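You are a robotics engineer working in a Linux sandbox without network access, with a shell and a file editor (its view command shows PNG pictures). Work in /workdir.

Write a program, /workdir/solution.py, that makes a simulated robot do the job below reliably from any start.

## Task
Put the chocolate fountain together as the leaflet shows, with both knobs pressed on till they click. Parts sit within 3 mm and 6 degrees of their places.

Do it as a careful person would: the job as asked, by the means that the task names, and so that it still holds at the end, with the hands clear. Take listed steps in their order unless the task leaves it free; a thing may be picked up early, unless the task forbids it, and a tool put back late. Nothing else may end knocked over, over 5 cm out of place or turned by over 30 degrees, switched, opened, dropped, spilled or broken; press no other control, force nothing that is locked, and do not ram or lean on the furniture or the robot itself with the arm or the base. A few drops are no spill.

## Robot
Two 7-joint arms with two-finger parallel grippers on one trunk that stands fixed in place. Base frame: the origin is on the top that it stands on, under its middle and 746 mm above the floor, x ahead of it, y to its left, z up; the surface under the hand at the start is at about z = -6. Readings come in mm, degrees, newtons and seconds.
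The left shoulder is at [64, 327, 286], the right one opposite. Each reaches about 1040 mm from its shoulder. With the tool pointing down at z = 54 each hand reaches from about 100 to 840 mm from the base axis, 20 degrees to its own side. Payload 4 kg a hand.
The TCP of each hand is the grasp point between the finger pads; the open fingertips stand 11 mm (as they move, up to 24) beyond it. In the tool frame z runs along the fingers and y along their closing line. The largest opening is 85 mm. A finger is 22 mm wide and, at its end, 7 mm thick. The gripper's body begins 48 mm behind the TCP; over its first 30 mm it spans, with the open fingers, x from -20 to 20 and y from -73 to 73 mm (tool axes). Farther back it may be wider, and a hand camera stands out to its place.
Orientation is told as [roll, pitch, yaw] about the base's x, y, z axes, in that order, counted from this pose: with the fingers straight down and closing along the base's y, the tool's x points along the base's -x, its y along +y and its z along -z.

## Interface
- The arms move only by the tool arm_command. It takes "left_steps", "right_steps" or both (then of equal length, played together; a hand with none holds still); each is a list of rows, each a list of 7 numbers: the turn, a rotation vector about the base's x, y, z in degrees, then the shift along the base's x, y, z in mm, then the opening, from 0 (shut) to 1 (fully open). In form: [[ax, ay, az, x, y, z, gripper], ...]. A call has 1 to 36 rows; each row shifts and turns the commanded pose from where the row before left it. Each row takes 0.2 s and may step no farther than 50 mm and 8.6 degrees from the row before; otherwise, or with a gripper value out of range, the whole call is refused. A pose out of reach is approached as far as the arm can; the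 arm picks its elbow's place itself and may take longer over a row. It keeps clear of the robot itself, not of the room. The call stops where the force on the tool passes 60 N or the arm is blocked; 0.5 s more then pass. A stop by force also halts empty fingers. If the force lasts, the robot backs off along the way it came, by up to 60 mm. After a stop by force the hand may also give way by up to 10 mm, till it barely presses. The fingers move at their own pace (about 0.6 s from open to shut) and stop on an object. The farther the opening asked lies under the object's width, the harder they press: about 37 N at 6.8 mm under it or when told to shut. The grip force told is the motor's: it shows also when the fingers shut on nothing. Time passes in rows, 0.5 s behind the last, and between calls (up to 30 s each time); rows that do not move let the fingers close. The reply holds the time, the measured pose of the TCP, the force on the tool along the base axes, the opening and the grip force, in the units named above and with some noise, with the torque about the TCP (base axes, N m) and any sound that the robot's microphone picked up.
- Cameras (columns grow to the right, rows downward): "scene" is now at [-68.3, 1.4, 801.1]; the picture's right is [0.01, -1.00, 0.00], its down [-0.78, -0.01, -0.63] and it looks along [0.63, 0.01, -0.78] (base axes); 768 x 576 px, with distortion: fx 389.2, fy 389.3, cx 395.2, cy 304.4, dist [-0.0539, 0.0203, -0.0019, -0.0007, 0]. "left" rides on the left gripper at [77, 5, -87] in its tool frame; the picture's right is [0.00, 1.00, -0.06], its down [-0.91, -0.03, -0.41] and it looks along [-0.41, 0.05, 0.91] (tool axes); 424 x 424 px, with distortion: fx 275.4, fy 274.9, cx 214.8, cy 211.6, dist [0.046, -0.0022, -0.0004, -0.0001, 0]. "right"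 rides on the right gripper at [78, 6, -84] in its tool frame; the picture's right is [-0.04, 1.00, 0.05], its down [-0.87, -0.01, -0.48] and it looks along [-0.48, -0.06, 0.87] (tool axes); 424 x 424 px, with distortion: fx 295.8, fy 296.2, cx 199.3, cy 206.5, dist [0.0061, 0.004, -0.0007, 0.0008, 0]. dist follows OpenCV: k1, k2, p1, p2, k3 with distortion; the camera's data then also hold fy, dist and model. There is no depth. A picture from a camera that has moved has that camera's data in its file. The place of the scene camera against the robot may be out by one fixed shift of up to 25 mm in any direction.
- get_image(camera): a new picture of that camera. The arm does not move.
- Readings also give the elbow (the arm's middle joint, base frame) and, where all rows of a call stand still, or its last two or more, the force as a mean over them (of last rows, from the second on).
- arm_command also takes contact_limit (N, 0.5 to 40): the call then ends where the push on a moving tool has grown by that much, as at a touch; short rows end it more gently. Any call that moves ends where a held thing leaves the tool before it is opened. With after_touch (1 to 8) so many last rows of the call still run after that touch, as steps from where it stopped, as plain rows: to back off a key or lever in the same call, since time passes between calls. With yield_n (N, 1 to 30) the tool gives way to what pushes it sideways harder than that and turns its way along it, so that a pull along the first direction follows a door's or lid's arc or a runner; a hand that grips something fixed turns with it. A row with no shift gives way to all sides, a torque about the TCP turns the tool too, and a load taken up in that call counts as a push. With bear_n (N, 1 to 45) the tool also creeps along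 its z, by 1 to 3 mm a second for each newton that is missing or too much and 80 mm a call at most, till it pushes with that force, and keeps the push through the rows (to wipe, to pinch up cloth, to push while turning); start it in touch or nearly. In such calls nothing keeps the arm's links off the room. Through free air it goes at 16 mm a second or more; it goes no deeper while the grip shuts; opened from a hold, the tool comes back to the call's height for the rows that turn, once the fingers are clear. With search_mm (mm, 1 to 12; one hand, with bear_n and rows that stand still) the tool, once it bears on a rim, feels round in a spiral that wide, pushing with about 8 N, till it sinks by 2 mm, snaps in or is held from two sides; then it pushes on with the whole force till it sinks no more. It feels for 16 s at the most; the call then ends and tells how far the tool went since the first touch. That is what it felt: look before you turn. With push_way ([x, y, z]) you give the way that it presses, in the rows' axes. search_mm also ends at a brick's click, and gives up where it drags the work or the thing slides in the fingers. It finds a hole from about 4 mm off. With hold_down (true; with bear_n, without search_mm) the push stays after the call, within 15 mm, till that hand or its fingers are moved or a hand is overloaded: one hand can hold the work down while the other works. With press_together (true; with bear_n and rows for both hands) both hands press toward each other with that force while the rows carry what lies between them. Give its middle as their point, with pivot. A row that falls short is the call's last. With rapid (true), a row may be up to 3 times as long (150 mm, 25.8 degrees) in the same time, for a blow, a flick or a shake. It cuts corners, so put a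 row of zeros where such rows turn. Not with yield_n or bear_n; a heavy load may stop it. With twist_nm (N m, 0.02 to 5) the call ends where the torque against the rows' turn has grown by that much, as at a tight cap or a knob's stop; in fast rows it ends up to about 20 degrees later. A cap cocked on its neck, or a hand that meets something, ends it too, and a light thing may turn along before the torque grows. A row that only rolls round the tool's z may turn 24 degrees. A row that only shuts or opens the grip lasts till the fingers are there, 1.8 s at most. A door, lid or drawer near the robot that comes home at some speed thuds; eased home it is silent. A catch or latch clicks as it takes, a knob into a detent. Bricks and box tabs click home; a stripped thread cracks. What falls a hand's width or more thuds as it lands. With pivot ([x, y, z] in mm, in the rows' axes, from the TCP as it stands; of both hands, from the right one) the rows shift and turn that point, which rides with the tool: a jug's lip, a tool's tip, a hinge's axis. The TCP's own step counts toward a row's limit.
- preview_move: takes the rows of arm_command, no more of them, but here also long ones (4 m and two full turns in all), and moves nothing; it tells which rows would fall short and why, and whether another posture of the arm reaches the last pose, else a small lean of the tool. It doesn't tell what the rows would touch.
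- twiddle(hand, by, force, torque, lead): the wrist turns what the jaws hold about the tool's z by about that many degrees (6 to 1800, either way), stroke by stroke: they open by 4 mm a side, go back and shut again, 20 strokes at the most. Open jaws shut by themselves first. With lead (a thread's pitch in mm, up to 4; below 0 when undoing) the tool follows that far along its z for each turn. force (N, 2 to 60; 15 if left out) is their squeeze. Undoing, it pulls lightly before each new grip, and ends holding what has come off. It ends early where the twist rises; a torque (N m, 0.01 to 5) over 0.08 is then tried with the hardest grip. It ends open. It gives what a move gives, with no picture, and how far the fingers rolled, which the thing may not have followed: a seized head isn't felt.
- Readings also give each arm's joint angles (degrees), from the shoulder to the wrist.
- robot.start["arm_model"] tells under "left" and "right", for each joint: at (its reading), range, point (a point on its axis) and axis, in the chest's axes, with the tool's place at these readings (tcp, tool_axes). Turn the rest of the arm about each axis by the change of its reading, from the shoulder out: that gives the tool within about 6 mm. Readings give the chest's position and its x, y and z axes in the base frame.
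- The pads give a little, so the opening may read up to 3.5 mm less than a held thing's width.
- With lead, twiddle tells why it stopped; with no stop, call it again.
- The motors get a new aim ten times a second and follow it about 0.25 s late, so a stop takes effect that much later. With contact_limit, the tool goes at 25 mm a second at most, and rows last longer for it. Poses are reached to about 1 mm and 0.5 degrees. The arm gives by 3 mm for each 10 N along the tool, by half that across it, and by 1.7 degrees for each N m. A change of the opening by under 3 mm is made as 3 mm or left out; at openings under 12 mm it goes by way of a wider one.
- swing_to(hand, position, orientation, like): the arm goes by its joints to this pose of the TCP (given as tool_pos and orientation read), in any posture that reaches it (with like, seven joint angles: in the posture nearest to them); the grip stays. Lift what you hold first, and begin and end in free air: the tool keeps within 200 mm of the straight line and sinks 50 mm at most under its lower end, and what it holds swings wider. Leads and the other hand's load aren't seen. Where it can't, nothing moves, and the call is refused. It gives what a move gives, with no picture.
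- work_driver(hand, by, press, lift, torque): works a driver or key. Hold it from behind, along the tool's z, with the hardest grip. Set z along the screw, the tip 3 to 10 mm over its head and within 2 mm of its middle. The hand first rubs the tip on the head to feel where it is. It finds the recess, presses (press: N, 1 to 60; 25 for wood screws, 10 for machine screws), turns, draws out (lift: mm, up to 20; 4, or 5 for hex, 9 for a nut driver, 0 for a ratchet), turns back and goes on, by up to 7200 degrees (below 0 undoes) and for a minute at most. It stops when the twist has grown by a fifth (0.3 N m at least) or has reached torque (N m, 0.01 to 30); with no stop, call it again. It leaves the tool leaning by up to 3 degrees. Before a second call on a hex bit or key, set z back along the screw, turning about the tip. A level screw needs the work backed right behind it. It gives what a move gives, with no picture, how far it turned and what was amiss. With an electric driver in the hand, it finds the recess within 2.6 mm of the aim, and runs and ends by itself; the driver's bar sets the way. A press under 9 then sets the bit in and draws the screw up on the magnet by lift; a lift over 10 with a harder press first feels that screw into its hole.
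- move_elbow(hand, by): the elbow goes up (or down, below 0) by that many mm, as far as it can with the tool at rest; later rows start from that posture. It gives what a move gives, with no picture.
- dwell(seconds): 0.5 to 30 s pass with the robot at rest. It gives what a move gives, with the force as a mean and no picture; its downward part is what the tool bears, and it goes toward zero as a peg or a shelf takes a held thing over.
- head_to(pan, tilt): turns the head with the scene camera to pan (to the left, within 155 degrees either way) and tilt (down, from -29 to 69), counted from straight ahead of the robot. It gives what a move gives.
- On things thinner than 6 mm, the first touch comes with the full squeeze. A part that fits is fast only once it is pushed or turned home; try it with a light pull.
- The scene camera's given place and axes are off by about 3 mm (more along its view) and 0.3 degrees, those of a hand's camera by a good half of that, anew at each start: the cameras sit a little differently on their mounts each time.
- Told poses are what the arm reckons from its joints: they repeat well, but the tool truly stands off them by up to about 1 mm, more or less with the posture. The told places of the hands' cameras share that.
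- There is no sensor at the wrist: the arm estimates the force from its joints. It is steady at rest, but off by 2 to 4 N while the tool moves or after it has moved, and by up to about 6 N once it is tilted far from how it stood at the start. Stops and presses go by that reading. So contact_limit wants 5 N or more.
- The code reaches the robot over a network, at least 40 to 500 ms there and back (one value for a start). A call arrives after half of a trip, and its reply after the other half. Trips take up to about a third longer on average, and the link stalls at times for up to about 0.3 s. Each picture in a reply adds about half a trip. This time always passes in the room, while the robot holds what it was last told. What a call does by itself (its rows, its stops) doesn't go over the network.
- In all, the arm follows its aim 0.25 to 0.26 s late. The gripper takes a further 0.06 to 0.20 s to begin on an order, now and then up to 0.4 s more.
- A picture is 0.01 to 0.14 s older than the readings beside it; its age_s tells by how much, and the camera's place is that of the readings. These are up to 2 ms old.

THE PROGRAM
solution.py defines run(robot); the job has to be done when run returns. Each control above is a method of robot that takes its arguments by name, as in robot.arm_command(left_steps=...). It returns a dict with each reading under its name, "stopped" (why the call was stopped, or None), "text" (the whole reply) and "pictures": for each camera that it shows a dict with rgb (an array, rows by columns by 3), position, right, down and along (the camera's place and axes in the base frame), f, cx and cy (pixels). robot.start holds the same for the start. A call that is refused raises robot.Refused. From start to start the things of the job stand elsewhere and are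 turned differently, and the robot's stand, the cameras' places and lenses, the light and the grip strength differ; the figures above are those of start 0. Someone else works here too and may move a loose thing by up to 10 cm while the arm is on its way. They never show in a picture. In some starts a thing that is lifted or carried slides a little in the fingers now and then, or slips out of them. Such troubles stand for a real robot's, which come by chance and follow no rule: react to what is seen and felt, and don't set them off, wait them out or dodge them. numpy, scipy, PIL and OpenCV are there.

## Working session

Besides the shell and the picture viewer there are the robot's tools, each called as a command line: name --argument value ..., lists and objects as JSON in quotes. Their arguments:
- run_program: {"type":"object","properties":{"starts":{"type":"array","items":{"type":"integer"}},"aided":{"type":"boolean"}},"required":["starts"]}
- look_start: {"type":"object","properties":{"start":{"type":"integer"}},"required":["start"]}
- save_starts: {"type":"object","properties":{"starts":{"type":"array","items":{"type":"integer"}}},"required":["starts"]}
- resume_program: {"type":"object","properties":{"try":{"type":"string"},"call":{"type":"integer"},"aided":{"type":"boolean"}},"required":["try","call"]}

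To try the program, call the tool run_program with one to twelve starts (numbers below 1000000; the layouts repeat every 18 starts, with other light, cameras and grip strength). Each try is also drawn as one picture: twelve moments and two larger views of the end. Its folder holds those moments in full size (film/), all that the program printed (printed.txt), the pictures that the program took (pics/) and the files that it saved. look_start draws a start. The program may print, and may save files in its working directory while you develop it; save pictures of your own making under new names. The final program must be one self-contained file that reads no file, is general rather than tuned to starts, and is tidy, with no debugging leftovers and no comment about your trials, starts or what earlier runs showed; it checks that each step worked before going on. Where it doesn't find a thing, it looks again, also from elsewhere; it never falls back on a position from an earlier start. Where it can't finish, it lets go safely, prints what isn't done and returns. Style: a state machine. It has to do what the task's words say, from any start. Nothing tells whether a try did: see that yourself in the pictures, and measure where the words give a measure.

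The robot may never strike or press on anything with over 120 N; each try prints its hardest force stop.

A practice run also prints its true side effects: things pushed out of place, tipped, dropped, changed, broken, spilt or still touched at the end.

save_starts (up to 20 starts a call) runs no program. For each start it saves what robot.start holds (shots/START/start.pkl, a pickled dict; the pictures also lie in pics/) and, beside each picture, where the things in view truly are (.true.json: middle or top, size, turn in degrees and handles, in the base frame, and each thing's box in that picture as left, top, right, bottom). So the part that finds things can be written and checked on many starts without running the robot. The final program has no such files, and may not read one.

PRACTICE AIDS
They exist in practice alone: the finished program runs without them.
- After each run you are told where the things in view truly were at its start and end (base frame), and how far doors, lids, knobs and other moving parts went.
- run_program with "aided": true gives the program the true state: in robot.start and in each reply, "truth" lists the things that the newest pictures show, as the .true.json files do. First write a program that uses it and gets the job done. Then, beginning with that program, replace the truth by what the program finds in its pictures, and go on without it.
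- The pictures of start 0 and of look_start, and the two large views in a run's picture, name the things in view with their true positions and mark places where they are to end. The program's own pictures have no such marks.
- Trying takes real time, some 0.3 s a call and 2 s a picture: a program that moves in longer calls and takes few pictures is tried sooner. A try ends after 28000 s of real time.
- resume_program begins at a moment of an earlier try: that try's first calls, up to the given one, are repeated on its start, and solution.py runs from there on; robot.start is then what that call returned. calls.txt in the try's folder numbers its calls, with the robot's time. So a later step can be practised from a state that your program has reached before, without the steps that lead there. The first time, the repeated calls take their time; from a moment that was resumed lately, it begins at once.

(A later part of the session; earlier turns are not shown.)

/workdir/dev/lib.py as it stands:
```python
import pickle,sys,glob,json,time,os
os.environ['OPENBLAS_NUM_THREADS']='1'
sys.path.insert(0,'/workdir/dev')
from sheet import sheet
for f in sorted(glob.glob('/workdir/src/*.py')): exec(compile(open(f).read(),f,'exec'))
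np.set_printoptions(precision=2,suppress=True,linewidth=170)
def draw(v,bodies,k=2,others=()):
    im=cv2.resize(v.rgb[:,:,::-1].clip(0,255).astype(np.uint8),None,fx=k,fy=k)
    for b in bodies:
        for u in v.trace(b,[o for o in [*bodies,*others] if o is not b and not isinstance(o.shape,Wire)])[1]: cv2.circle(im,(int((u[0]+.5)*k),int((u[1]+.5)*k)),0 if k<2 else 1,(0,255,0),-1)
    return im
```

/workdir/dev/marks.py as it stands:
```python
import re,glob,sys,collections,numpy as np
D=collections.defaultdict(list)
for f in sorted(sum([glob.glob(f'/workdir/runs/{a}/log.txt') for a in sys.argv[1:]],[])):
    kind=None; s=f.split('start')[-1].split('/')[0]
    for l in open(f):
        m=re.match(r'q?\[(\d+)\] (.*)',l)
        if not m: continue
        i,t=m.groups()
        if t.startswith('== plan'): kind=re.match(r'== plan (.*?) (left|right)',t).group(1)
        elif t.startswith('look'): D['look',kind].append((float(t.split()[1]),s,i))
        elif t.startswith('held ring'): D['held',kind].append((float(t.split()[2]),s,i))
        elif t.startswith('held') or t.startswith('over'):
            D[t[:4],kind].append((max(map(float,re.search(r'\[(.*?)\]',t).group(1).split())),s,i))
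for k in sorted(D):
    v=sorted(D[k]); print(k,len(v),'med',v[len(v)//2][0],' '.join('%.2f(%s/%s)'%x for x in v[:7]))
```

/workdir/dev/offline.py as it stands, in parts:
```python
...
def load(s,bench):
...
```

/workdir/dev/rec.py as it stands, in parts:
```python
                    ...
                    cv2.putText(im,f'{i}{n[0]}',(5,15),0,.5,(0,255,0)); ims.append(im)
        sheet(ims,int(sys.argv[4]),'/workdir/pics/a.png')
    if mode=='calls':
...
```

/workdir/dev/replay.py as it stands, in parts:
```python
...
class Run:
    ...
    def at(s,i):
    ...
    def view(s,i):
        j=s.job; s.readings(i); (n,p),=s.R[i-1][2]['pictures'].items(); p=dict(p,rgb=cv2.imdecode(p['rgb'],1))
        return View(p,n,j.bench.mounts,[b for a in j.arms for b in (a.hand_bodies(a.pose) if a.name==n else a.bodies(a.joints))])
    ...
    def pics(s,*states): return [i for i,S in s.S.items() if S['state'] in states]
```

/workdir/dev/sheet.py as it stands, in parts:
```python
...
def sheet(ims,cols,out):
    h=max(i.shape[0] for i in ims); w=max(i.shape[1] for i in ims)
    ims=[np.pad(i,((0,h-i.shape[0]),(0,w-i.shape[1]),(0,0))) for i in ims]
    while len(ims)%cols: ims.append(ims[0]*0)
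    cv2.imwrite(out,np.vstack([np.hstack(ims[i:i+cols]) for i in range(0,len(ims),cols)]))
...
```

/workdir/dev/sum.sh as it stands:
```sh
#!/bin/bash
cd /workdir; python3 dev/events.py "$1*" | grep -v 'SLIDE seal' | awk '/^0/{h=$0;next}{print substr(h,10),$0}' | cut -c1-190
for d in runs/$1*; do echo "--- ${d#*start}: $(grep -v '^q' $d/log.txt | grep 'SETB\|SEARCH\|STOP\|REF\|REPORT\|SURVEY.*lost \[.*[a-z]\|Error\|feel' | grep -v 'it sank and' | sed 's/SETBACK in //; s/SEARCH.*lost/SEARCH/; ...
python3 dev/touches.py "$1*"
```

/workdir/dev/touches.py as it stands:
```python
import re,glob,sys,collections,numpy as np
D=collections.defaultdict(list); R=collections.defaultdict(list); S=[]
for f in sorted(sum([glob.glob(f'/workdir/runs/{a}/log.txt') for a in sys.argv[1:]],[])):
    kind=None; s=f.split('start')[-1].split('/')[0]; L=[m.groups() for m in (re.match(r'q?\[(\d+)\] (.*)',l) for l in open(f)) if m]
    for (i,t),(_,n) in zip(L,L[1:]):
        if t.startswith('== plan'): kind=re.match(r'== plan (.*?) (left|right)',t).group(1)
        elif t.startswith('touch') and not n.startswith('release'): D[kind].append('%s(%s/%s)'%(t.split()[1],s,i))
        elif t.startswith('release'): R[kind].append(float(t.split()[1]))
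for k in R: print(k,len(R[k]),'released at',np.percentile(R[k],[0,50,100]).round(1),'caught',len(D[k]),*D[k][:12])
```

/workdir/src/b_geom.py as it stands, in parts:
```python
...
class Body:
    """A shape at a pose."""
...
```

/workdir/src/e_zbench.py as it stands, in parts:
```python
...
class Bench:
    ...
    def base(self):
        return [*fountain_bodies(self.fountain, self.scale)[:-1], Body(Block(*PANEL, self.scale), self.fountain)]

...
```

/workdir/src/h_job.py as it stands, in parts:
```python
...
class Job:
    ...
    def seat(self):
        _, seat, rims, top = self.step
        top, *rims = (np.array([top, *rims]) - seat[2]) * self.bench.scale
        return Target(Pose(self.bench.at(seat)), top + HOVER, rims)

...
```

run_program --starts '[67,68,69,70,71,72,58,66,59,60]' --aided true

```text
start 67: the program ran to its end; ended at 922 s after 457 calls; force stops 0; side effects: none; picture: runs/015_start67/film.png
truly, at the start (base frame, mm): seal ring middle [708.0, 244.0, 10.0]; auger middle [492.0, 142.0, 80.0], turned 1.0 degrees; tower tube middle [615.0, 250.0, 35.0], turned -93.0 degrees; large fountain tier middle [552.0, -239.0, 24.0], turned -24.0 degrees; tower tube middle [610.0, 346.0, 35.0], turned -39.0 degrees; medium fountain tier middle [733.0, -351.0, 24.0], turned -176.0 degrees; tower tube middle [673.0, 346.0, 35.0], turned -144.0 degrees; small fountain tier middle [751.0, -224.0, 24.0], turned -161.0 degrees; fountain crown middle [565.0, -377.0, 19.0], turned -112.0 degrees; heat knob middle [541.0, 319.0, 15.0], turned 129.0 degrees; motor knob middle [574.0, 283.0, 15.0], turned -54.0 degrees; chocolate fountain leaflet middle [302.0, 10.0, 121.0], turned 97.0 degrees; chocolate fountain base middle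 [589.0, -20.0, 49.0], turned 93.0 degrees; fountain work board middle [609.0, -44.0, 7.0], turned 93.0 degrees
truly, at the end (base frame, mm): large fountain tier middle [591.0, -55.0, 102.0], turned -35.0 degrees; tower tube middle [591.0, -55.0, 199.0], turned -85.0 degrees; medium fountain tier middle [591.0, -55.0, 152.0], turned -146.0 degrees; small fountain tier middle [591.0, -55.0, 202.0], turned -140.0 degrees; fountain crown middle [592.0, -55.0, 233.0], turned -82.0 degrees; heat knob middle [556.0, 74.0, 53.0], turned 102.0 degrees; motor knob middle [611.0, 77.0, 53.0], turned -75.0 degrees
The fountain is put together, and both knobs have clicked.

start 68: the program ran to its end; ended at 1208 s after 506 calls; force stops 0; side effects: none; picture: runs/015_start68/film.png
truly, at the start (base frame, mm): seal ring middle [780.0, 9.0, 7.0]; auger middle [566.0, 162.0, 81.0], turned 139.0 degrees; tower tube middle [679.0, -105.0, 34.0], turned 178.0 degrees; large fountain tier middle [343.0, -154.0, 23.0], turned -35.0 degrees; tower tube middle [702.0, 306.0, 34.0], turned 36.0 degrees; medium fountain tier middle [347.0, -414.0, 23.0], turned -160.0 degrees; tower tube middle [730.0, 236.0, 34.0], turned -14.0 degrees; small fountain tier middle [577.0, -275.0, 19.0], turned -106.0 degrees; fountain crown middle [428.0, -295.0, 18.0], turned 62.0 degrees; heat knob middle [822.0, 140.0, 13.0], turned 124.0 degrees; motor knob middle [545.0, 171.0, 13.0], turned 19.0 degrees; chocolate fountain leaflet middle [341.0, 165.0, 128.0], turned 58.0 degrees; chocolate fountain base middle [532.0, -37.0, 49.0], turned 52.0 degrees; fountain work board middle [531.0, -69.0, 6.0], turned 52.0 degrees
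truly, at the end (base frame, mm): large fountain tier middle [511.0, -65.0, 103.0], turned -36.0 degrees; tower tube middle [510.0, -65.0, 202.0], turned -4.0 degrees; medium fountain tier middle [510.0, -66.0, 154.0], turned -60.0 degrees; small fountain tier middle [510.0, -65.0, 206.0], turned -76.0 degrees; fountain crown middle [510.0, -66.0, 237.0], turned 82.0 degrees; heat knob middle [571.0, 58.0, 52.0], turned 114.0 degrees; motor knob middle [616.0, 22.0, 52.0], turned 9.0 degrees; chocolate fountain leaflet middle [341.0, 165.0, 128.0], turned 58.0 degrees
The fountain is put together, and both knobs have clicked.

start 69: the program ran to its end; ended at 1075 s after 456 calls; force stops 0; side effects: none; picture: runs/015_start69/film.png
truly, at the start (base frame, mm): seal ring middle [688.0, 214.0, 12.0]; auger middle [505.0, 228.0, 87.0], turned -25.0 degrees; tower tube middle [818.0, 275.0, 15.0], turned 90.0 degrees; large fountain tier middle [520.0, -251.0, 27.0], turned -106.0 degrees; tower tube middle [600.0, 216.0, 39.0], turned 6.0 degrees; medium fountain tier middle [663.0, -403.0, 27.0], turned 31.0 degrees; tower tube middle [612.0, 296.0, 39.0], turned 162.0 degrees; small fountain tier middle [686.0, -278.0, 27.0], turned -138.0 degrees; fountain crown middle [415.0, -282.0, 22.0], turned -127.0 degrees; heat knob middle [497.0, 349.0, 17.0], turned -162.0 degrees; motor knob middle [692.0, -133.0, 17.0], turned 1.0 degrees; chocolate fountain leaflet middle [319.0, 8.0, 120.0], turned 84.0 degrees; chocolate fountain base middle [564.0, -11.0, 54.0], turned 83.0 degrees; fountain work board middle [580.0, -40.0, 10.0], turned 83.0 degrees
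truly, at the end (base frame, mm): seal ring middle [561.0, -46.0, 72.0]; tower tube middle [559.0, -48.0, 213.0], turned 14.0 degrees; large fountain tier middle [560.0, -48.0, 110.0], turned -106.0 degrees; tower tube middle [559.0, -48.0, 160.0], turned 6.0 degrees; medium fountain tier middle [560.0, -48.0, 164.0], turned 62.0 degrees; small fountain tier middle [560.0, -47.0, 217.0], turned -119.0 degrees; fountain crown middle [560.0, -48.0, 250.0], turned -17.0 degrees; heat knob middle [547.0, 94.0, 58.0], turned 168.0 degrees; motor knob middle [606.0, 87.0, 58.0], turned 31.0 degrees
The fountain is put together, and both knobs have clicked.

start 70: the program ran to its end; ended at 958 s after 502 calls; force stops 0; side effects: none; picture: runs/015_start70/film.png
truly, at the start (base frame, mm): seal ring middle [677.0, 219.0, 14.0]; auger middle [516.0, 124.0, 85.0], turned -160.0 degrees; tower tube middle [575.0, 264.0, 40.0], turned 45.0 degrees; large fountain tier middle [522.0, -300.0, 29.0], turned 150.0 degrees; tower tube middle [529.0, 178.0, 40.0], turned 73.0 degrees; medium fountain tier middle [603.0, -491.0, 29.0], turned -49.0 degrees; tower tube middle [853.0, 180.0, 17.0], turned -81.0 degrees; small fountain tier middle [755.0, -365.0, 24.0], turned -125.0 degrees; fountain crown middle [631.0, -338.0, 24.0], turned -57.0 degrees; motor knob middle [756.0, 315.0, 6.0], turned -101.0 degrees; chocolate fountain leaflet middle [330.0, -127.0, 128.0], turned 90.0 degrees; chocolate fountain base middle [600.0, -73.0, 54.0], turned 84.0 degrees; fountain work board middle [616.0, -100.0, 12.0], turned 84.0 degrees
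truly, at the end (base frame, mm): large fountain tier middle [597.0, -108.0, 106.0], turned 149.0 degrees; medium fountain tier middle [597.0, -108.0, 157.0], turned 1.0 degrees; tower tube middle [597.0, -107.0, 203.0], turned 102.0 degrees; small fountain tier middle [597.0, -107.0, 207.0], turned -96.0 degrees; fountain crown middle [597.0, -107.0, 237.0], turned -36.0 degrees; heat knob middle [582.0, 25.0, 57.0], turned 36.0 degrees; motor knob middle [638.0, 19.0, 57.0], turned -129.0 degrees; chocolate fountain leaflet middle [330.0, -127.0, 128.0], turned 90.0 degrees
The fountain is put together, and both knobs have clicked.

start 71: the program ran to its end; ended at 920 s after 464 calls; force stops 0; side effects: none; picture: runs/015_start71/film.png
truly, at the start (base frame, mm): seal ring middle [559.0, 146.0, 8.0]; auger middle [520.0, 81.0, 79.0], turned -89.0 degrees; tower tube middle [600.0, 246.0, 34.0], turned 146.0 degrees; large fountain tier middle [543.0, -358.0, 22.0], turned 20.0 degrees; tower tube middle [802.0, 46.0, 10.0], turned -85.0 degrees; medium fountain tier middle [729.0, -420.0, 22.0], turned -156.0 degrees; tower tube middle [522.0, 283.0, 34.0], turned -157.0 degrees; small fountain tier middle [707.0, -285.0, 22.0], turned -39.0 degrees; fountain crown middle [559.0, -529.0, 4.0], turned 8.0 degrees; motor knob middle [608.0, 300.0, 0.0], turned -98.0 degrees; chocolate fountain base middle [585.0, -85.0, 48.0], turned 89.0 degrees; fountain work board middle [603.0, -112.0, 6.0], turned 89.0 degrees; chocolate fountain leaflet middle [301.0, -93.0, 117.0], turned 94.0 degrees
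truly, at the end (base frame, mm): large fountain tier middle [584.0, -120.0, 100.0], turned 30.0 degrees; tower tube middle [584.0, -120.0, 198.0], turned -115.0 degrees; medium fountain tier middle [585.0, -121.0, 151.0], turned -126.0 degrees; small fountain tier middle [584.0, -120.0, 202.0], turned -18.0 degrees; fountain crown middle [584.0, -121.0, 232.0], turned 48.0 degrees; heat knob middle [558.0, 11.0, 51.0], turned 122.0 degrees; motor knob middle [614.0, 11.0, 51.0], turned -127.0 degrees
The fountain is put together, and both knobs have clicked.

start 72: the program ran to its end; ended at 1061 s after 483 calls; force stops 0; side effects: none; picture: runs/015_start72/film.png
truly, at the start (base frame, mm): seal ring middle [382.0, 368.0, 11.0]; auger middle [397.0, 221.0, 84.0], turned -156.0 degrees; tower tube middle [709.0, 238.0, 13.0], turned 91.0 degrees; large fountain tier middle [469.0, -183.0, 26.0], turned -5.0 degrees; tower tube middle [621.0, 152.0, 38.0], turned -125.0 degrees; medium fountain tier middle [644.0, -343.0, 26.0], turned 8.0 degrees; tower tube middle [562.0, 247.0, 38.0], turned 163.0 degrees; small fountain tier middle [668.0, -207.0, 26.0], turned -100.0 degrees; fountain crown middle [445.0, -362.0, 20.0], turned -30.0 degrees; motor knob middle [474.0, 351.0, 16.0], turned -122.0 degrees; chocolate fountain leaflet middle [238.0, 35.0, 131.0], turned 95.0 degrees; chocolate fountain base middle [509.0, 41.0, 52.0], turned 96.0 degrees; fountain work board middle [531.0, 16.0, 8.0], turned 96.0 degrees
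truly, at the end (base frame, mm): tower tube middle [513.0, 4.0, 208.0], turned 65.0 degrees; large fountain tier middle [513.0, 4.0, 107.0], turned -15.0 degrees; medium fountain tier middle [512.0, 5.0, 159.0], turned 38.0 degrees; small fountain tier middle [513.0, 5.0, 212.0], turned -80.0 degrees; fountain crown middle [513.0, 4.0, 244.0], turned 10.0 degrees; heat knob middle [470.0, 138.0, 56.0], turned 71.0 degrees; motor knob middle [529.0, 143.0, 56.0], turned -142.0 degrees
The fountain is put together, and both knobs have clicked.

start 58: the program ran to its end; ended at 1116 s after 497 calls; force stops 0; side effects: none; picture: runs/015_start58/film.png
truly, at the start (base frame, mm): seal ring middle [553.0, 387.0, 12.0]; auger middle [523.0, 196.0, 88.0], turned -26.0 degrees; tower tube middle [636.0, 201.0, 40.0], turned 5.0 degrees; large fountain tier middle [528.0, -230.0, 28.0], turned 54.0 degrees; tower tube middle [514.0, 279.0, 40.0], turned 22.0 degrees; medium fountain tier middle [728.0, -197.0, 28.0], turned -106.0 degrees; tower tube middle [746.0, 128.0, 40.0], turned -40.0 degrees; small fountain tier middle [753.0, -49.0, 28.0], turned 63.0 degrees; fountain crown middle [476.0, -352.0, 22.0], turned 45.0 degrees; heat knob middle [740.0, 298.0, 18.0], turned -148.0 degrees; motor knob middle [606.0, 307.0, 18.0], turned 167.0 degrees; chocolate fountain leaflet middle [317.0, -2.0, 121.0], turned 95.0 degrees; chocolate fountain base middle [591.0, 13.0, 55.0], turned 89.0 degrees; fountain work board middle [611.0, -15.0, 10.0], turned 89.0 degrees
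truly, at the end (base frame, mm): large fountain tier middle [591.0, -25.0, 110.0], turned 54.0 degrees; tower tube middle [591.0, -24.0, 214.0], turned 1.0 degrees; medium fountain tier middle [591.0, -24.0, 164.0], turned -96.0 degrees; small fountain tier middle [591.0, -24.0, 218.0], turned 73.0 degrees; fountain crown middle [591.0, -24.0, 250.0], turned 5.0 degrees; heat knob middle [564.0, 116.0, 58.0], turned -168.0 degrees; motor knob middle [623.0, 115.0, 58.0], turned 148.0 degrees
The fountain is put together, and both knobs have clicked.

start 66: the program ran to its end; ended at 1106 s after 503 calls; force stops 0; side effects: none; picture: runs/015_start66/film.png
truly, at the start (base frame, mm): seal ring middle [519.0, 320.0, 12.0]; auger middle [542.0, 190.0, 83.0], turned 50.0 degrees; tower tube middle [836.0, 317.0, 14.0], turned -89.0 degrees; large fountain tier middle [536.0, -228.0, 27.0], turned -6.0 degrees; tower tube middle [661.0, 291.0, 38.0], turned 37.0 degrees; medium fountain tier middle [575.0, -440.0, 27.0], turned 177.0 degrees; tower tube middle [596.0, 202.0, 38.0], turned -105.0 degrees; small fountain tier middle [708.0, -250.0, 27.0], turned -119.0 degrees; fountain crown middle [448.0, -388.0, 21.0], turned 16.0 degrees; heat knob middle [748.0, 267.0, 17.0], turned 94.0 degrees; motor knob middle [744.0, 88.0, 17.0], turned 86.0 degrees; chocolate fountain leaflet middle [313.0, 58.0, 127.0], turned 99.0 degrees; chocolate fountain base middle [592.0, -26.0, 52.0], turned 85.0 degrees; fountain work board middle [609.0, -54.0, 10.0], turned 85.0 degrees
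truly, at the end (base frame, mm): tower tube middle [590.0, -61.0, 203.0], turned -115.0 degrees; large fountain tier middle [590.0, -61.0, 105.0], turned -15.0 degrees; medium fountain tier middle [590.0, -61.0, 156.0], turned -163.0 degrees; small fountain tier middle [590.0, -61.0, 207.0], turned -99.0 degrees; fountain crown middle [590.0, -61.0, 238.0], turned 56.0 degrees; heat knob middle [574.0, 73.0, 55.0], turned 74.0 degrees; motor knob middle [630.0, 67.0, 55.0], turned 85.0 degrees
The fountain is put together, and both knobs have clicked.

start 59: the program ran to its end; ended at 1011 s after 462 calls; force stops 0; side effects: none; picture: runs/015_start59/film.png
truly, at the start (base frame, mm): seal ring middle [654.0, 307.0, 7.0]; auger middle [469.0, 243.0, 77.0], turned 115.0 degrees; tower tube middle [748.0, 423.0, 20.0], turned 144.0 degrees; large fountain tier middle [496.0, -326.0, 22.0], turned -44.0 degrees; tower tube middle [387.0, 309.0, 9.0], turned 96.0 degrees; medium fountain tier middle [655.0, -347.0, 22.0], turned 164.0 degrees; tower tube middle [599.0, 340.0, 33.0], turned -162.0 degrees; small fountain tier middle [718.0, -65.0, 22.0], turned 129.0 degrees; fountain crown middle [744.0, -191.0, 10.0], turned 150.0 degrees; heat knob middle [605.0, 278.0, 12.0], turned 175.0 degrees; motor knob middle [640.0, 439.0, -1.0], turned -142.0 degrees; chocolate fountain leaflet middle [315.0, 3.0, 128.0], turned 87.0 degrees; chocolate fountain base middle [569.0, 59.0, 47.0], turned 90.0 degrees; fountain work board middle [587.0, 33.0, 5.0], turned 90.0 degrees
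truly, at the end (base frame, mm): large fountain tier middle [569.0, 24.0, 99.0], turned 16.0 degrees; tower tube middle [569.0, 24.0, 195.0], turned 86.0 degrees; medium fountain tier middle [569.0, 23.0, 149.0], turned -176.0 degrees; small fountain tier middle [569.0, 23.0, 199.0], turned 138.0 degrees; fountain crown middle [570.0, 24.0, 229.0], turned -178.0 degrees; heat knob middle [542.0, 154.0, 50.0], turned 155.0 degrees; motor knob middle [597.0, 153.0, 50.0], turned -171.0 degrees
The fountain is put together, and both knobs have clicked.

start 60: the program ran to its end; ended at 858 s after 454 calls; force stops 0; side effects: none; picture: runs/015_start60/film.png
truly, at the start (base frame, mm): seal ring middle [692.0, 170.0, 13.0]; auger middle [449.0, 192.0, 84.0], turned -100.0 degrees; tower tube middle [423.0, 256.0, 39.0], turned -82.0 degrees; large fountain tier middle [498.0, -223.0, 28.0], turned -62.0 degrees; tower tube middle [692.0, 58.0, 39.0], turned 156.0 degrees; medium fountain tier middle [673.0, -333.0, 28.0], turned 164.0 degrees; tower tube middle [472.0, 333.0, 39.0], turned -66.0 degrees; small fountain tier middle [697.0, -226.0, 28.0], turned 148.0 degrees; fountain crown middle [503.0, -364.0, 23.0], turned 8.0 degrees; heat knob middle [546.0, 251.0, 18.0], turned 144.0 degrees; motor knob middle [417.0, 361.0, 18.0], turned 87.0 degrees; chocolate fountain leaflet middle [244.0, 38.0, 134.0], turned 84.0 degrees; chocolate fountain base middle [541.0, 15.0, 53.0], turned 91.0 degrees; fountain work board middle [560.0, -10.0, 11.0], turned 91.0 degrees
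truly, at the end (base frame, mm): tower tube middle [542.0, -20.0, 202.0], turned -106.0 degrees; large fountain tier middle [541.0, -20.0, 105.0], turned -72.0 degrees; medium fountain tier middle [542.0, -20.0, 155.0], turned -156.0 degrees; small fountain tier middle [541.0, -20.0, 205.0], turned 167.0 degrees; fountain crown middle [541.0, -20.0, 236.0], turned 48.0 degrees; heat knob middle [511.0, 110.0, 56.0], turned 124.0 degrees; motor knob middle [567.0, 111.0, 56.0], turned 57.0 degrees
The fountain is put together, and both knobs have clicked.
```

```bash
cd /workdir; cp -r src src_015; dev/sum.sh 015; python3 dev/marks.py '015*' | cut -c1-100
```

```text
58    281 swing 658.4 MOVED tower tube [514.0, 279.0, 40.0] -> [564. 243.  40.] tilt 0 tcp [  9. -15. 101.]
60    289 swing 581.6 SLIDE tower tube [-2. -0.  2.] tilt 0 z 268.0
66    121 arm_c 290.4 DROP auger [608.0, -78.0, 152.0] -> [540. -70.  90.] tilt 78 held for 30.1 None 
67    276 swing 574.4 DROP tower tube [611.0, 346.0, 68.0] -> [591. -55. 306.] tilt 0 held for 3.7 None 
67    277 swing 575.7 MOVED tower tube [591.0, -55.0, 306.0] -> [591. -54. 250.] tilt 0 tcp [ 1.  1. -6.]
67    285 arm_c 595.8 MOVED tower tube [591.0, -54.0, 250.0] -> [591. -54. 239.] tilt 1 tcp [ 0.  0. 39.]
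67    291 arm_c 603.2 MOVED tower tube [591.0, -54.0, 211.0] -> [591. -54. 202.] tilt 1 tcp [ 1.  1. 41.]
67    306 arm_c 632.3 MOVED small fountain tier [751.0, -224.0, 24.0] -> [ 663. -217.   24.] tilt 0 tcp [ 0.  1. 63.]
68    209 arm_c 559.7 MOVED seal ring [511.0, -63.0, 66.0] -> [507. -64.  66.] tilt None tcp [  2. -11.  61.]
69    278 swing 675.2 SLIDE tower tube [ 0. -0.  2.] tilt 1 z 285.0
70    163 arm_c 342.3 MOVED seal ring [594.0, -107.0, 70.0] -> [ 598. -106.   70.] tilt None tcp [-54. -30. 105.]
70    369 swing 708.3 SLIDE fountain crown [ 1.  0. -2.] tilt 6 z 260.0
70    445 arm_c 846.4 MOVED motor knob [756.0, 315.0, 6.0] -> [829. 317.   6.] tilt 0 tcp [-1. -0. 58.]
72    229 arm_c 545.6 SLIDE tower tube [-2. -0.  2.] tilt 3 z 166.0
--- 58: [113] verify the auger does not sit in its place;[133] SEARCH [];[282] grasp the tube is not where it was;[298] SEARCH [];[378] grasp the crown is not where it was;[395] SEARCH [];[497] REPORT [] 1115.40;
--- 59: [274] REF;[462] REPORT [] 1011.10;
--- 60: [454] REPORT [] 858.10;
--- 66: [124] verify the auger does not sit in its place;[142] SEARCH [];[503] REPORT [] 1105.50;
--- 67: [307] grasp the small tier is not where it was;[324] SEARCH [];[457] REPORT [] 922.30;
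--- 68: [69] align the seal ring does not show between the pads;[89] SEARCH [];[122] verify the seal ring does not sit in its place;[138] SEARCH [];[506] REPORT [] 1207.80;
--- 69: [456] REPORT [] 1074.40;
--- 70: [291] REF;[292] REF;[446] grasp the motor knob is not where it was;[460] SEARCH [];[502] REPORT [] 957.80;
--- 71: [290] REF;[408] feel 0.05;[448] feel 0.90;[464] REPORT [] 919.80;
--- 72: [483] REPORT [] 1060.40;
seal ring 10 released at [1.6 2.3 3.8] caught 0
auger 11 released at [-8.2 -0.5  6.8] caught 0
tube 30 released at [-2.6  0.2  2.3] caught 0
large tier 10 released at [-0.4  0.4  1.7] caught 0
medium tier 10 released at [0.1 0.4 1.2] caught 0
small tier 10 released at [-0.2  0.5  1. ] caught 0
crown 10 released at [-0.1  0.6  2. ] caught 0
heat knob 10 released at [0.  0.7 1.1] caught 1 7.16(71/407)
motor knob 10 released at [0.6 1.1 1.7] caught 1 7.49(71/447)
('held', 'auger') 24 med 0.37 0.29(59/101) 0.29(66/167) 0.30(59/104) 0.31(66/159) 0.32(66/163) 0.35(
('held', 'crown') 20 med 0.53 0.46(68/404) 0.47(68/408) 0.48(60/367) 0.49(58/410) 0.49(60/371) 0.50(
('held', 'heat knob') 20 med 0.46 0.37(69/381) 0.37(69/384) 0.37(71/399) 0.41(71/403) 0.42(66/443) 0
('held', 'large tier') 20 med 0.56 0.48(66/230) 0.48(68/232) 0.49(59/168) 0.51(68/236) 0.52(72/187) 
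('held', 'medium tier') 20 med 0.47 0.35(59/245) 0.38(58/264) 0.38(67/248) 0.39(72/257) 0.41(66/302)
('held', 'motor knob') 20 med 0.46 0.40(66/480) 0.41(68/477) 0.42(58/476) 0.42(60/430) 0.42(68/481) 
('held', 'seal ring') 21 med 1.0 0.00(68/69) 1.00(58/67) 1.00(58/71) 1.00(59/66) 1.00(59/70) 1.00(60
('held', 'small tier') 20 med 0.58 0.51(59/333) 0.52(59/329) 0.54(58/357) 0.54(58/361) 0.54(72/330) 
('held', 'tube') 89 med 0.49 0.33(72/231) 0.39(69/217) 0.40(67/222) 0.41(59/214) 0.42(59/284) 0.42(6
('look', 'auger') 33 med 0.42 0.32(68/143) 0.34(68/145) 0.35(68/140) 0.36(71/91) 0.37(71/96) 0.39(66
('look', 'crown') 31 med 0.62 0.27(58/378) 0.52(69/346) 0.53(67/364) 0.55(71/354) 0.56(59/355) 0.57(
('look', 'heat knob') 30 med 0.6 0.46(68/428) 0.47(71/389) 0.49(69/374) 0.51(59/387) 0.52(72/393) 0.
('look', 'large tier') 30 med 0.66 0.53(66/221) 0.56(59/160) 0.56(69/166) 0.57(66/219) 0.60(67/165) 
('look', 'medium tier') 30 med 0.55 0.42(69/239) 0.44(66/294) 0.45(69/237) 0.49(58/251) 0.49(67/240)
('look', 'motor knob') 32 med 0.58 0.07(70/446) 0.45(66/471) 0.48(68/469) 0.51(68/467) 0.52(60/424) 
('look', 'seal ring') 33 med 0.72 0.50(68/58) 0.55(68/97) 0.60(69/56) 0.61(60/57) 0.61(68/56) 0.63(6
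('look', 'small tier') 32 med 0.65 0.04(67/307) 0.54(59/317) 0.57(68/365) 0.59(68/363) 0.59(69/311) 
('look', 'tube') 91 med 0.58 0.06(58/282) 0.49(60/284) 0.50(68/249) 0.50(69/272) 0.51(68/325) 0.51(7
('over', 'auger') 13 med 0.39 0.07(66/124) 0.08(66/142) 0.23(58/113) 0.35(59/113) 0.38(58/133) 0.39(
('over', 'crown') 11 med 0.56 0.13(58/395) 0.53(59/377) 0.53(60/381) 0.54(58/424) 0.54(68/418) 0.56(
('over', 'heat knob') 10 med 0.6 0.47(68/449) 0.52(69/393) 0.56(66/452) 0.58(59/405) 0.60(60/408) 0.
('over', 'large tier') 10 med 0.65 0.59(68/246) 0.60(59/182) 0.62(60/198) 0.64(67/190) 0.65(58/201) 
('over', 'medium tier') 10 med 0.52 0.47(70/276) 0.48(67/262) 0.50(68/315) 0.51(58/278) 0.51(60/274)
('over', 'motor knob') 11 med 0.62 0.27(70/460) 0.58(60/442) 0.58(66/489) 0.60(70/486) 0.61(71/452) 
('over', 'seal ring') 12 med 0.72 0.00(68/89) 0.31(68/122) 0.67(60/87) 0.67(67/73) 0.69(59/83) 0.71(
('over', 'small tier') 11 med 0.6 0.13(67/324) 0.53(68/387) 0.54(60/346) 0.59(72/344) 0.60(59/343) 0
('over', 'tube') 31 med 0.49 0.15(58/298) 0.41(66/213) 0.41(68/214) 0.43(71/162) 0.45(58/170) 0.45(6
```

```bash
cd /workdir && python3 - <<'E'
import pickle
for s in (68,70,69):
    start,R=pickle.load(open(f'/workdir/runs/015_start{s}/rec.pkl','rb')); last=None; out=[]
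    for i,(k,a,r) in enumerate(R,1):
        for t in (r.get('truth') or []) if isinstance(r,dict) else []:
            if 'ring' in t['name'] and t['centre']!=last: last=t['centre']; out.append('%d:%d,%d,%d'%(i,*last)); T=t
    print(s,' '.join(out[-14:])); print(T)
E
grep -v '^q' runs/015_start68/log.txt | sed -n 2,30p | cut -c1-150;  sed -n '/^\[9[0-9]\]/,/^\[124\]/p' runs/015_start66/log.txt | cut -c1-150 | tail -14; sed -n '/^\[9[0-9]\]/,/^\[113\] S/p' runs/015_start58/log.txt | cut -c1-150 | tail -13
cat > /tmp/a.py <<'E'
exec(open('/workdir/dev/replay.py').read())
ims=[]
for s,lo,hi in ((66,105,119),(58,95,101),(68,120,122)):
    r=Run(f'015_start{s}')
    for i in [i for i in r.pics('align','verify') if lo<=i<=hi]:
        j=r.at(i); b=j.bench; v=r.view(i); part=j.part
        body=j.arm.held if j.arm.load else Body(part.shape,part.pose or j.seat.pose)
        im=draw(v,[body,b.base()[0]],1); cv2.putText(im,f'{s}/{i}',(5,15),0,.5,(0,255,0)); ims.append(im)
sheet(ims,4,'/workdir/pics/a.png')
E
python3 /tmp/a.py
```

```text
68 61:779,9,7 99:781,9,7 100:780,9,52 101:510,-65,222 102:510,-65,111 107:511,-65,87 111:510,-65,85 112:510,-65,82 114:510,-65,78 116:510,-65,70 117:510,-65,69 118:511,-63,66 209:507,-64,66 210:508,-65,66
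{'name': 'seal ring', 'centre': [508.0, -65.0, 66.0], 'corners': [[529.0, -60.0, 63.0], [502.0, -45.0, 63.0], [489.0, -72.0, 63.0], [511.0, -85.0, 63.0]], 'top_z': 69.0}
70 1:677,219,14 63:677,219,60 65:677,218,116 66:596,-109,140 67:597,-108,114 72:595,-109,114 73:596,-109,90 77:596,-109,87 78:596,-110,79 80:596,-109,76 82:596,-109,71 84:595,-107,70 161:594,-107,70 163:598,-106,70
{'name': 'seal ring', 'centre': [598.0, -106.0, 70.0], 'corners': [[600.0, -86.0, 67.0], [578.0, -106.0, 67.0], [593.0, -126.0, 67.0], [618.0, -110.0, 67.0]], 'top_z': 73.0}
69 59:688,214,57 60:687,214,113 61:559,-49,143 62:559,-48,118 63:559,-48,117 69:559,-49,117 70:560,-48,93 74:560,-48,88 75:560,-49,85 77:560,-49,80 78:560,-49,81 79:560,-49,72 81:561,-47,72 150:561,-46,72
{'name': 'seal ring', 'centre': [561.0, -46.0, 72.0], 'corners': [[549.0, -28.0, 69.0], [544.0, -60.0, 75.0], [570.0, -66.0, 75.0], [580.0, -36.0, 69.0]], 'top_z': 75.0}
[50] == plan seal ring right [778.  10.   4.] tilt 30 az 39 cost 0.75 3.25 cpu 0.15 clock 149.90
[53] look 0.68 [1.51 1.14 0.17] 4.38
[56] look 0.61 [ 0.12 -0.35  0.26] 2.61
[58] look 0.50 [ 0.01 -0.26  0.44] 3.48
[60] grasp 44.04 34.40 0.2
[61] carry [509.35 -65.55  61.13] 0.41
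[69] held ring 0.00 0.00
[69] SETBACK in align the seal ring does not show between the pads
[89] over seal ring 4 [ 0.   -0.08  0.  ] [-0.01 -1.22  1.43] 1.30
[89] SEARCH [509.35 -65.55   3.69] 95.73 cpu 2.17 lost []
[89] == plan seal ring right [779.  10.   5.] tilt 30 az -4 cost 0.46 3.77 cpu 0.18 clock 285.20
[92] look 0.65 [ 0.65 -0.1  -0.14] 4.32
[95] look 0.63 [ 0.12 -0.33  0.17] 3.34
[97] look 0.55 [ 0.2  -0.05  0.41] 2.75
[99] grasp 44.04 34.40 0.7
[100] carry [509.35 -65.55  61.13] 0.40
[105] held ring 1.00 -0.75
[109] held ring 1.00 0.50
[117] release 2.02 [-1.2 -1.4  2.7]
[122] over seal ring 2 [0.   0.   0.31] [0.81 2.15 5.93] 2.08
[122] SETBACK in verify the seal ring does not sit in its place
[138] over seal ring 6 [0.72 0.72 0.37] [1.62 2.02 1.19] 0.94
[138] SEARCH [509.35 -65.55   3.69] 95.73 cpu 3.81 lost []
[138] == plan auger left [566. 162.  79.] tilt 0 az 26 cost 0.17 0.84 cpu 0.21 clock 404.90
[140] look 0.35 [ 0.28 -0.22  0.  ] 0.00
[143] look 0.32 [ 0.4   0.24 -0.  ] 0.00
[145] look 0.34 [-0.07  0.37 -0.  ] 0.00
[147] grasp 19.72 19.90 37.8
[148] carry [509.35 -65.55  76.45] 0.29
[106] carry [589.26 -60.86  80.29] 0.22
q[109] base 0.71 0.74 0.64 [-0.06 -0.47  0.  ]
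q[109] shifts [ 0.13  0.41 -0.27] 0.00
[109] held 1 [0.38 0.28 0.33 0.25 0.22] [-0.08  0.3   0.27] [0.14 0.33 0.04]
q[112] base 0.71 0.74 0.64 [ 0.18 -0.4   0.  ]
q[112] shifts [-0.07  0.34 -0.46] 0.00
[112] held 1 [0.37 0.43 0.22 0.23 0.35] [-21.23  -0.33  -9.88] [  0.42 -20.75   0.06]
q[115] base 0.72 0.79 0.42 [ 0.35 -0.58  0.  ]
q[115] shifts [-0.23  0.49 -0.44] 0.00
[115] held 1 [0.54 0.39 0.18 0.24 0.28] [-1.44 -0.23 -0.96] [-0.17 -0.73 -0.13]
[120] release -8.23 [-1.1 -1.9  0.7]
q[124] base 0.66 0.68 0.94 [ 0.24 -0.3   0.  ]
q[124] shifts [-0.22  0.42 -0.68] 0.00
[124] over auger 1 [ 0.07  0.07  0.07  0.06  0.01 -0.   -0.   -0.04  0.07  0.07  0.07  0.06] [-1.56  5.04  0.13] 3.07
[97] carry [590.04 -23.81  84.55] 0.22
q[101] base 0.66 0.71 0.70 [-0.24  0.7   0.  ]
q[101] shifts [ 0.23 -0.69 -0.1 ] 0.00
[101] held 1 [0.37 0.34 0.25 0.32 0.25] [-0.43 -0.48  0.33] [-0.45  0.07 -0.12]
q[104] base 0.71 0.72 0.69 [-0.09  0.36  0.  ]
q[104] shifts [ 0.15 -0.42 -0.41] 0.00
[104] held 1 [0.38 0.34 0.3  0.27 0.22] [0.03 0.11 0.42] [-0.19  0.09 -0.05]
[109] touch -1.51 -8 [-0.7  0.3 -0.4]
[109] release -1.51 [-0.7  0.3 -0.4]
q[113] base 0.67 0.71 0.93 [-0.45  0.48  0.  ]
q[113] shifts [ 0.47 -0.52 -0.44] 0.00
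[113] over auger 1 [0.21 0.22 0.23 0.22 0.21 0.22 0.23 0.22 0.2  0.2  0.19 0.2 ] [ 1.19 -4.9  -0.21] 2.52
[113] SETBACK in verify the auger does not sit in its place
```

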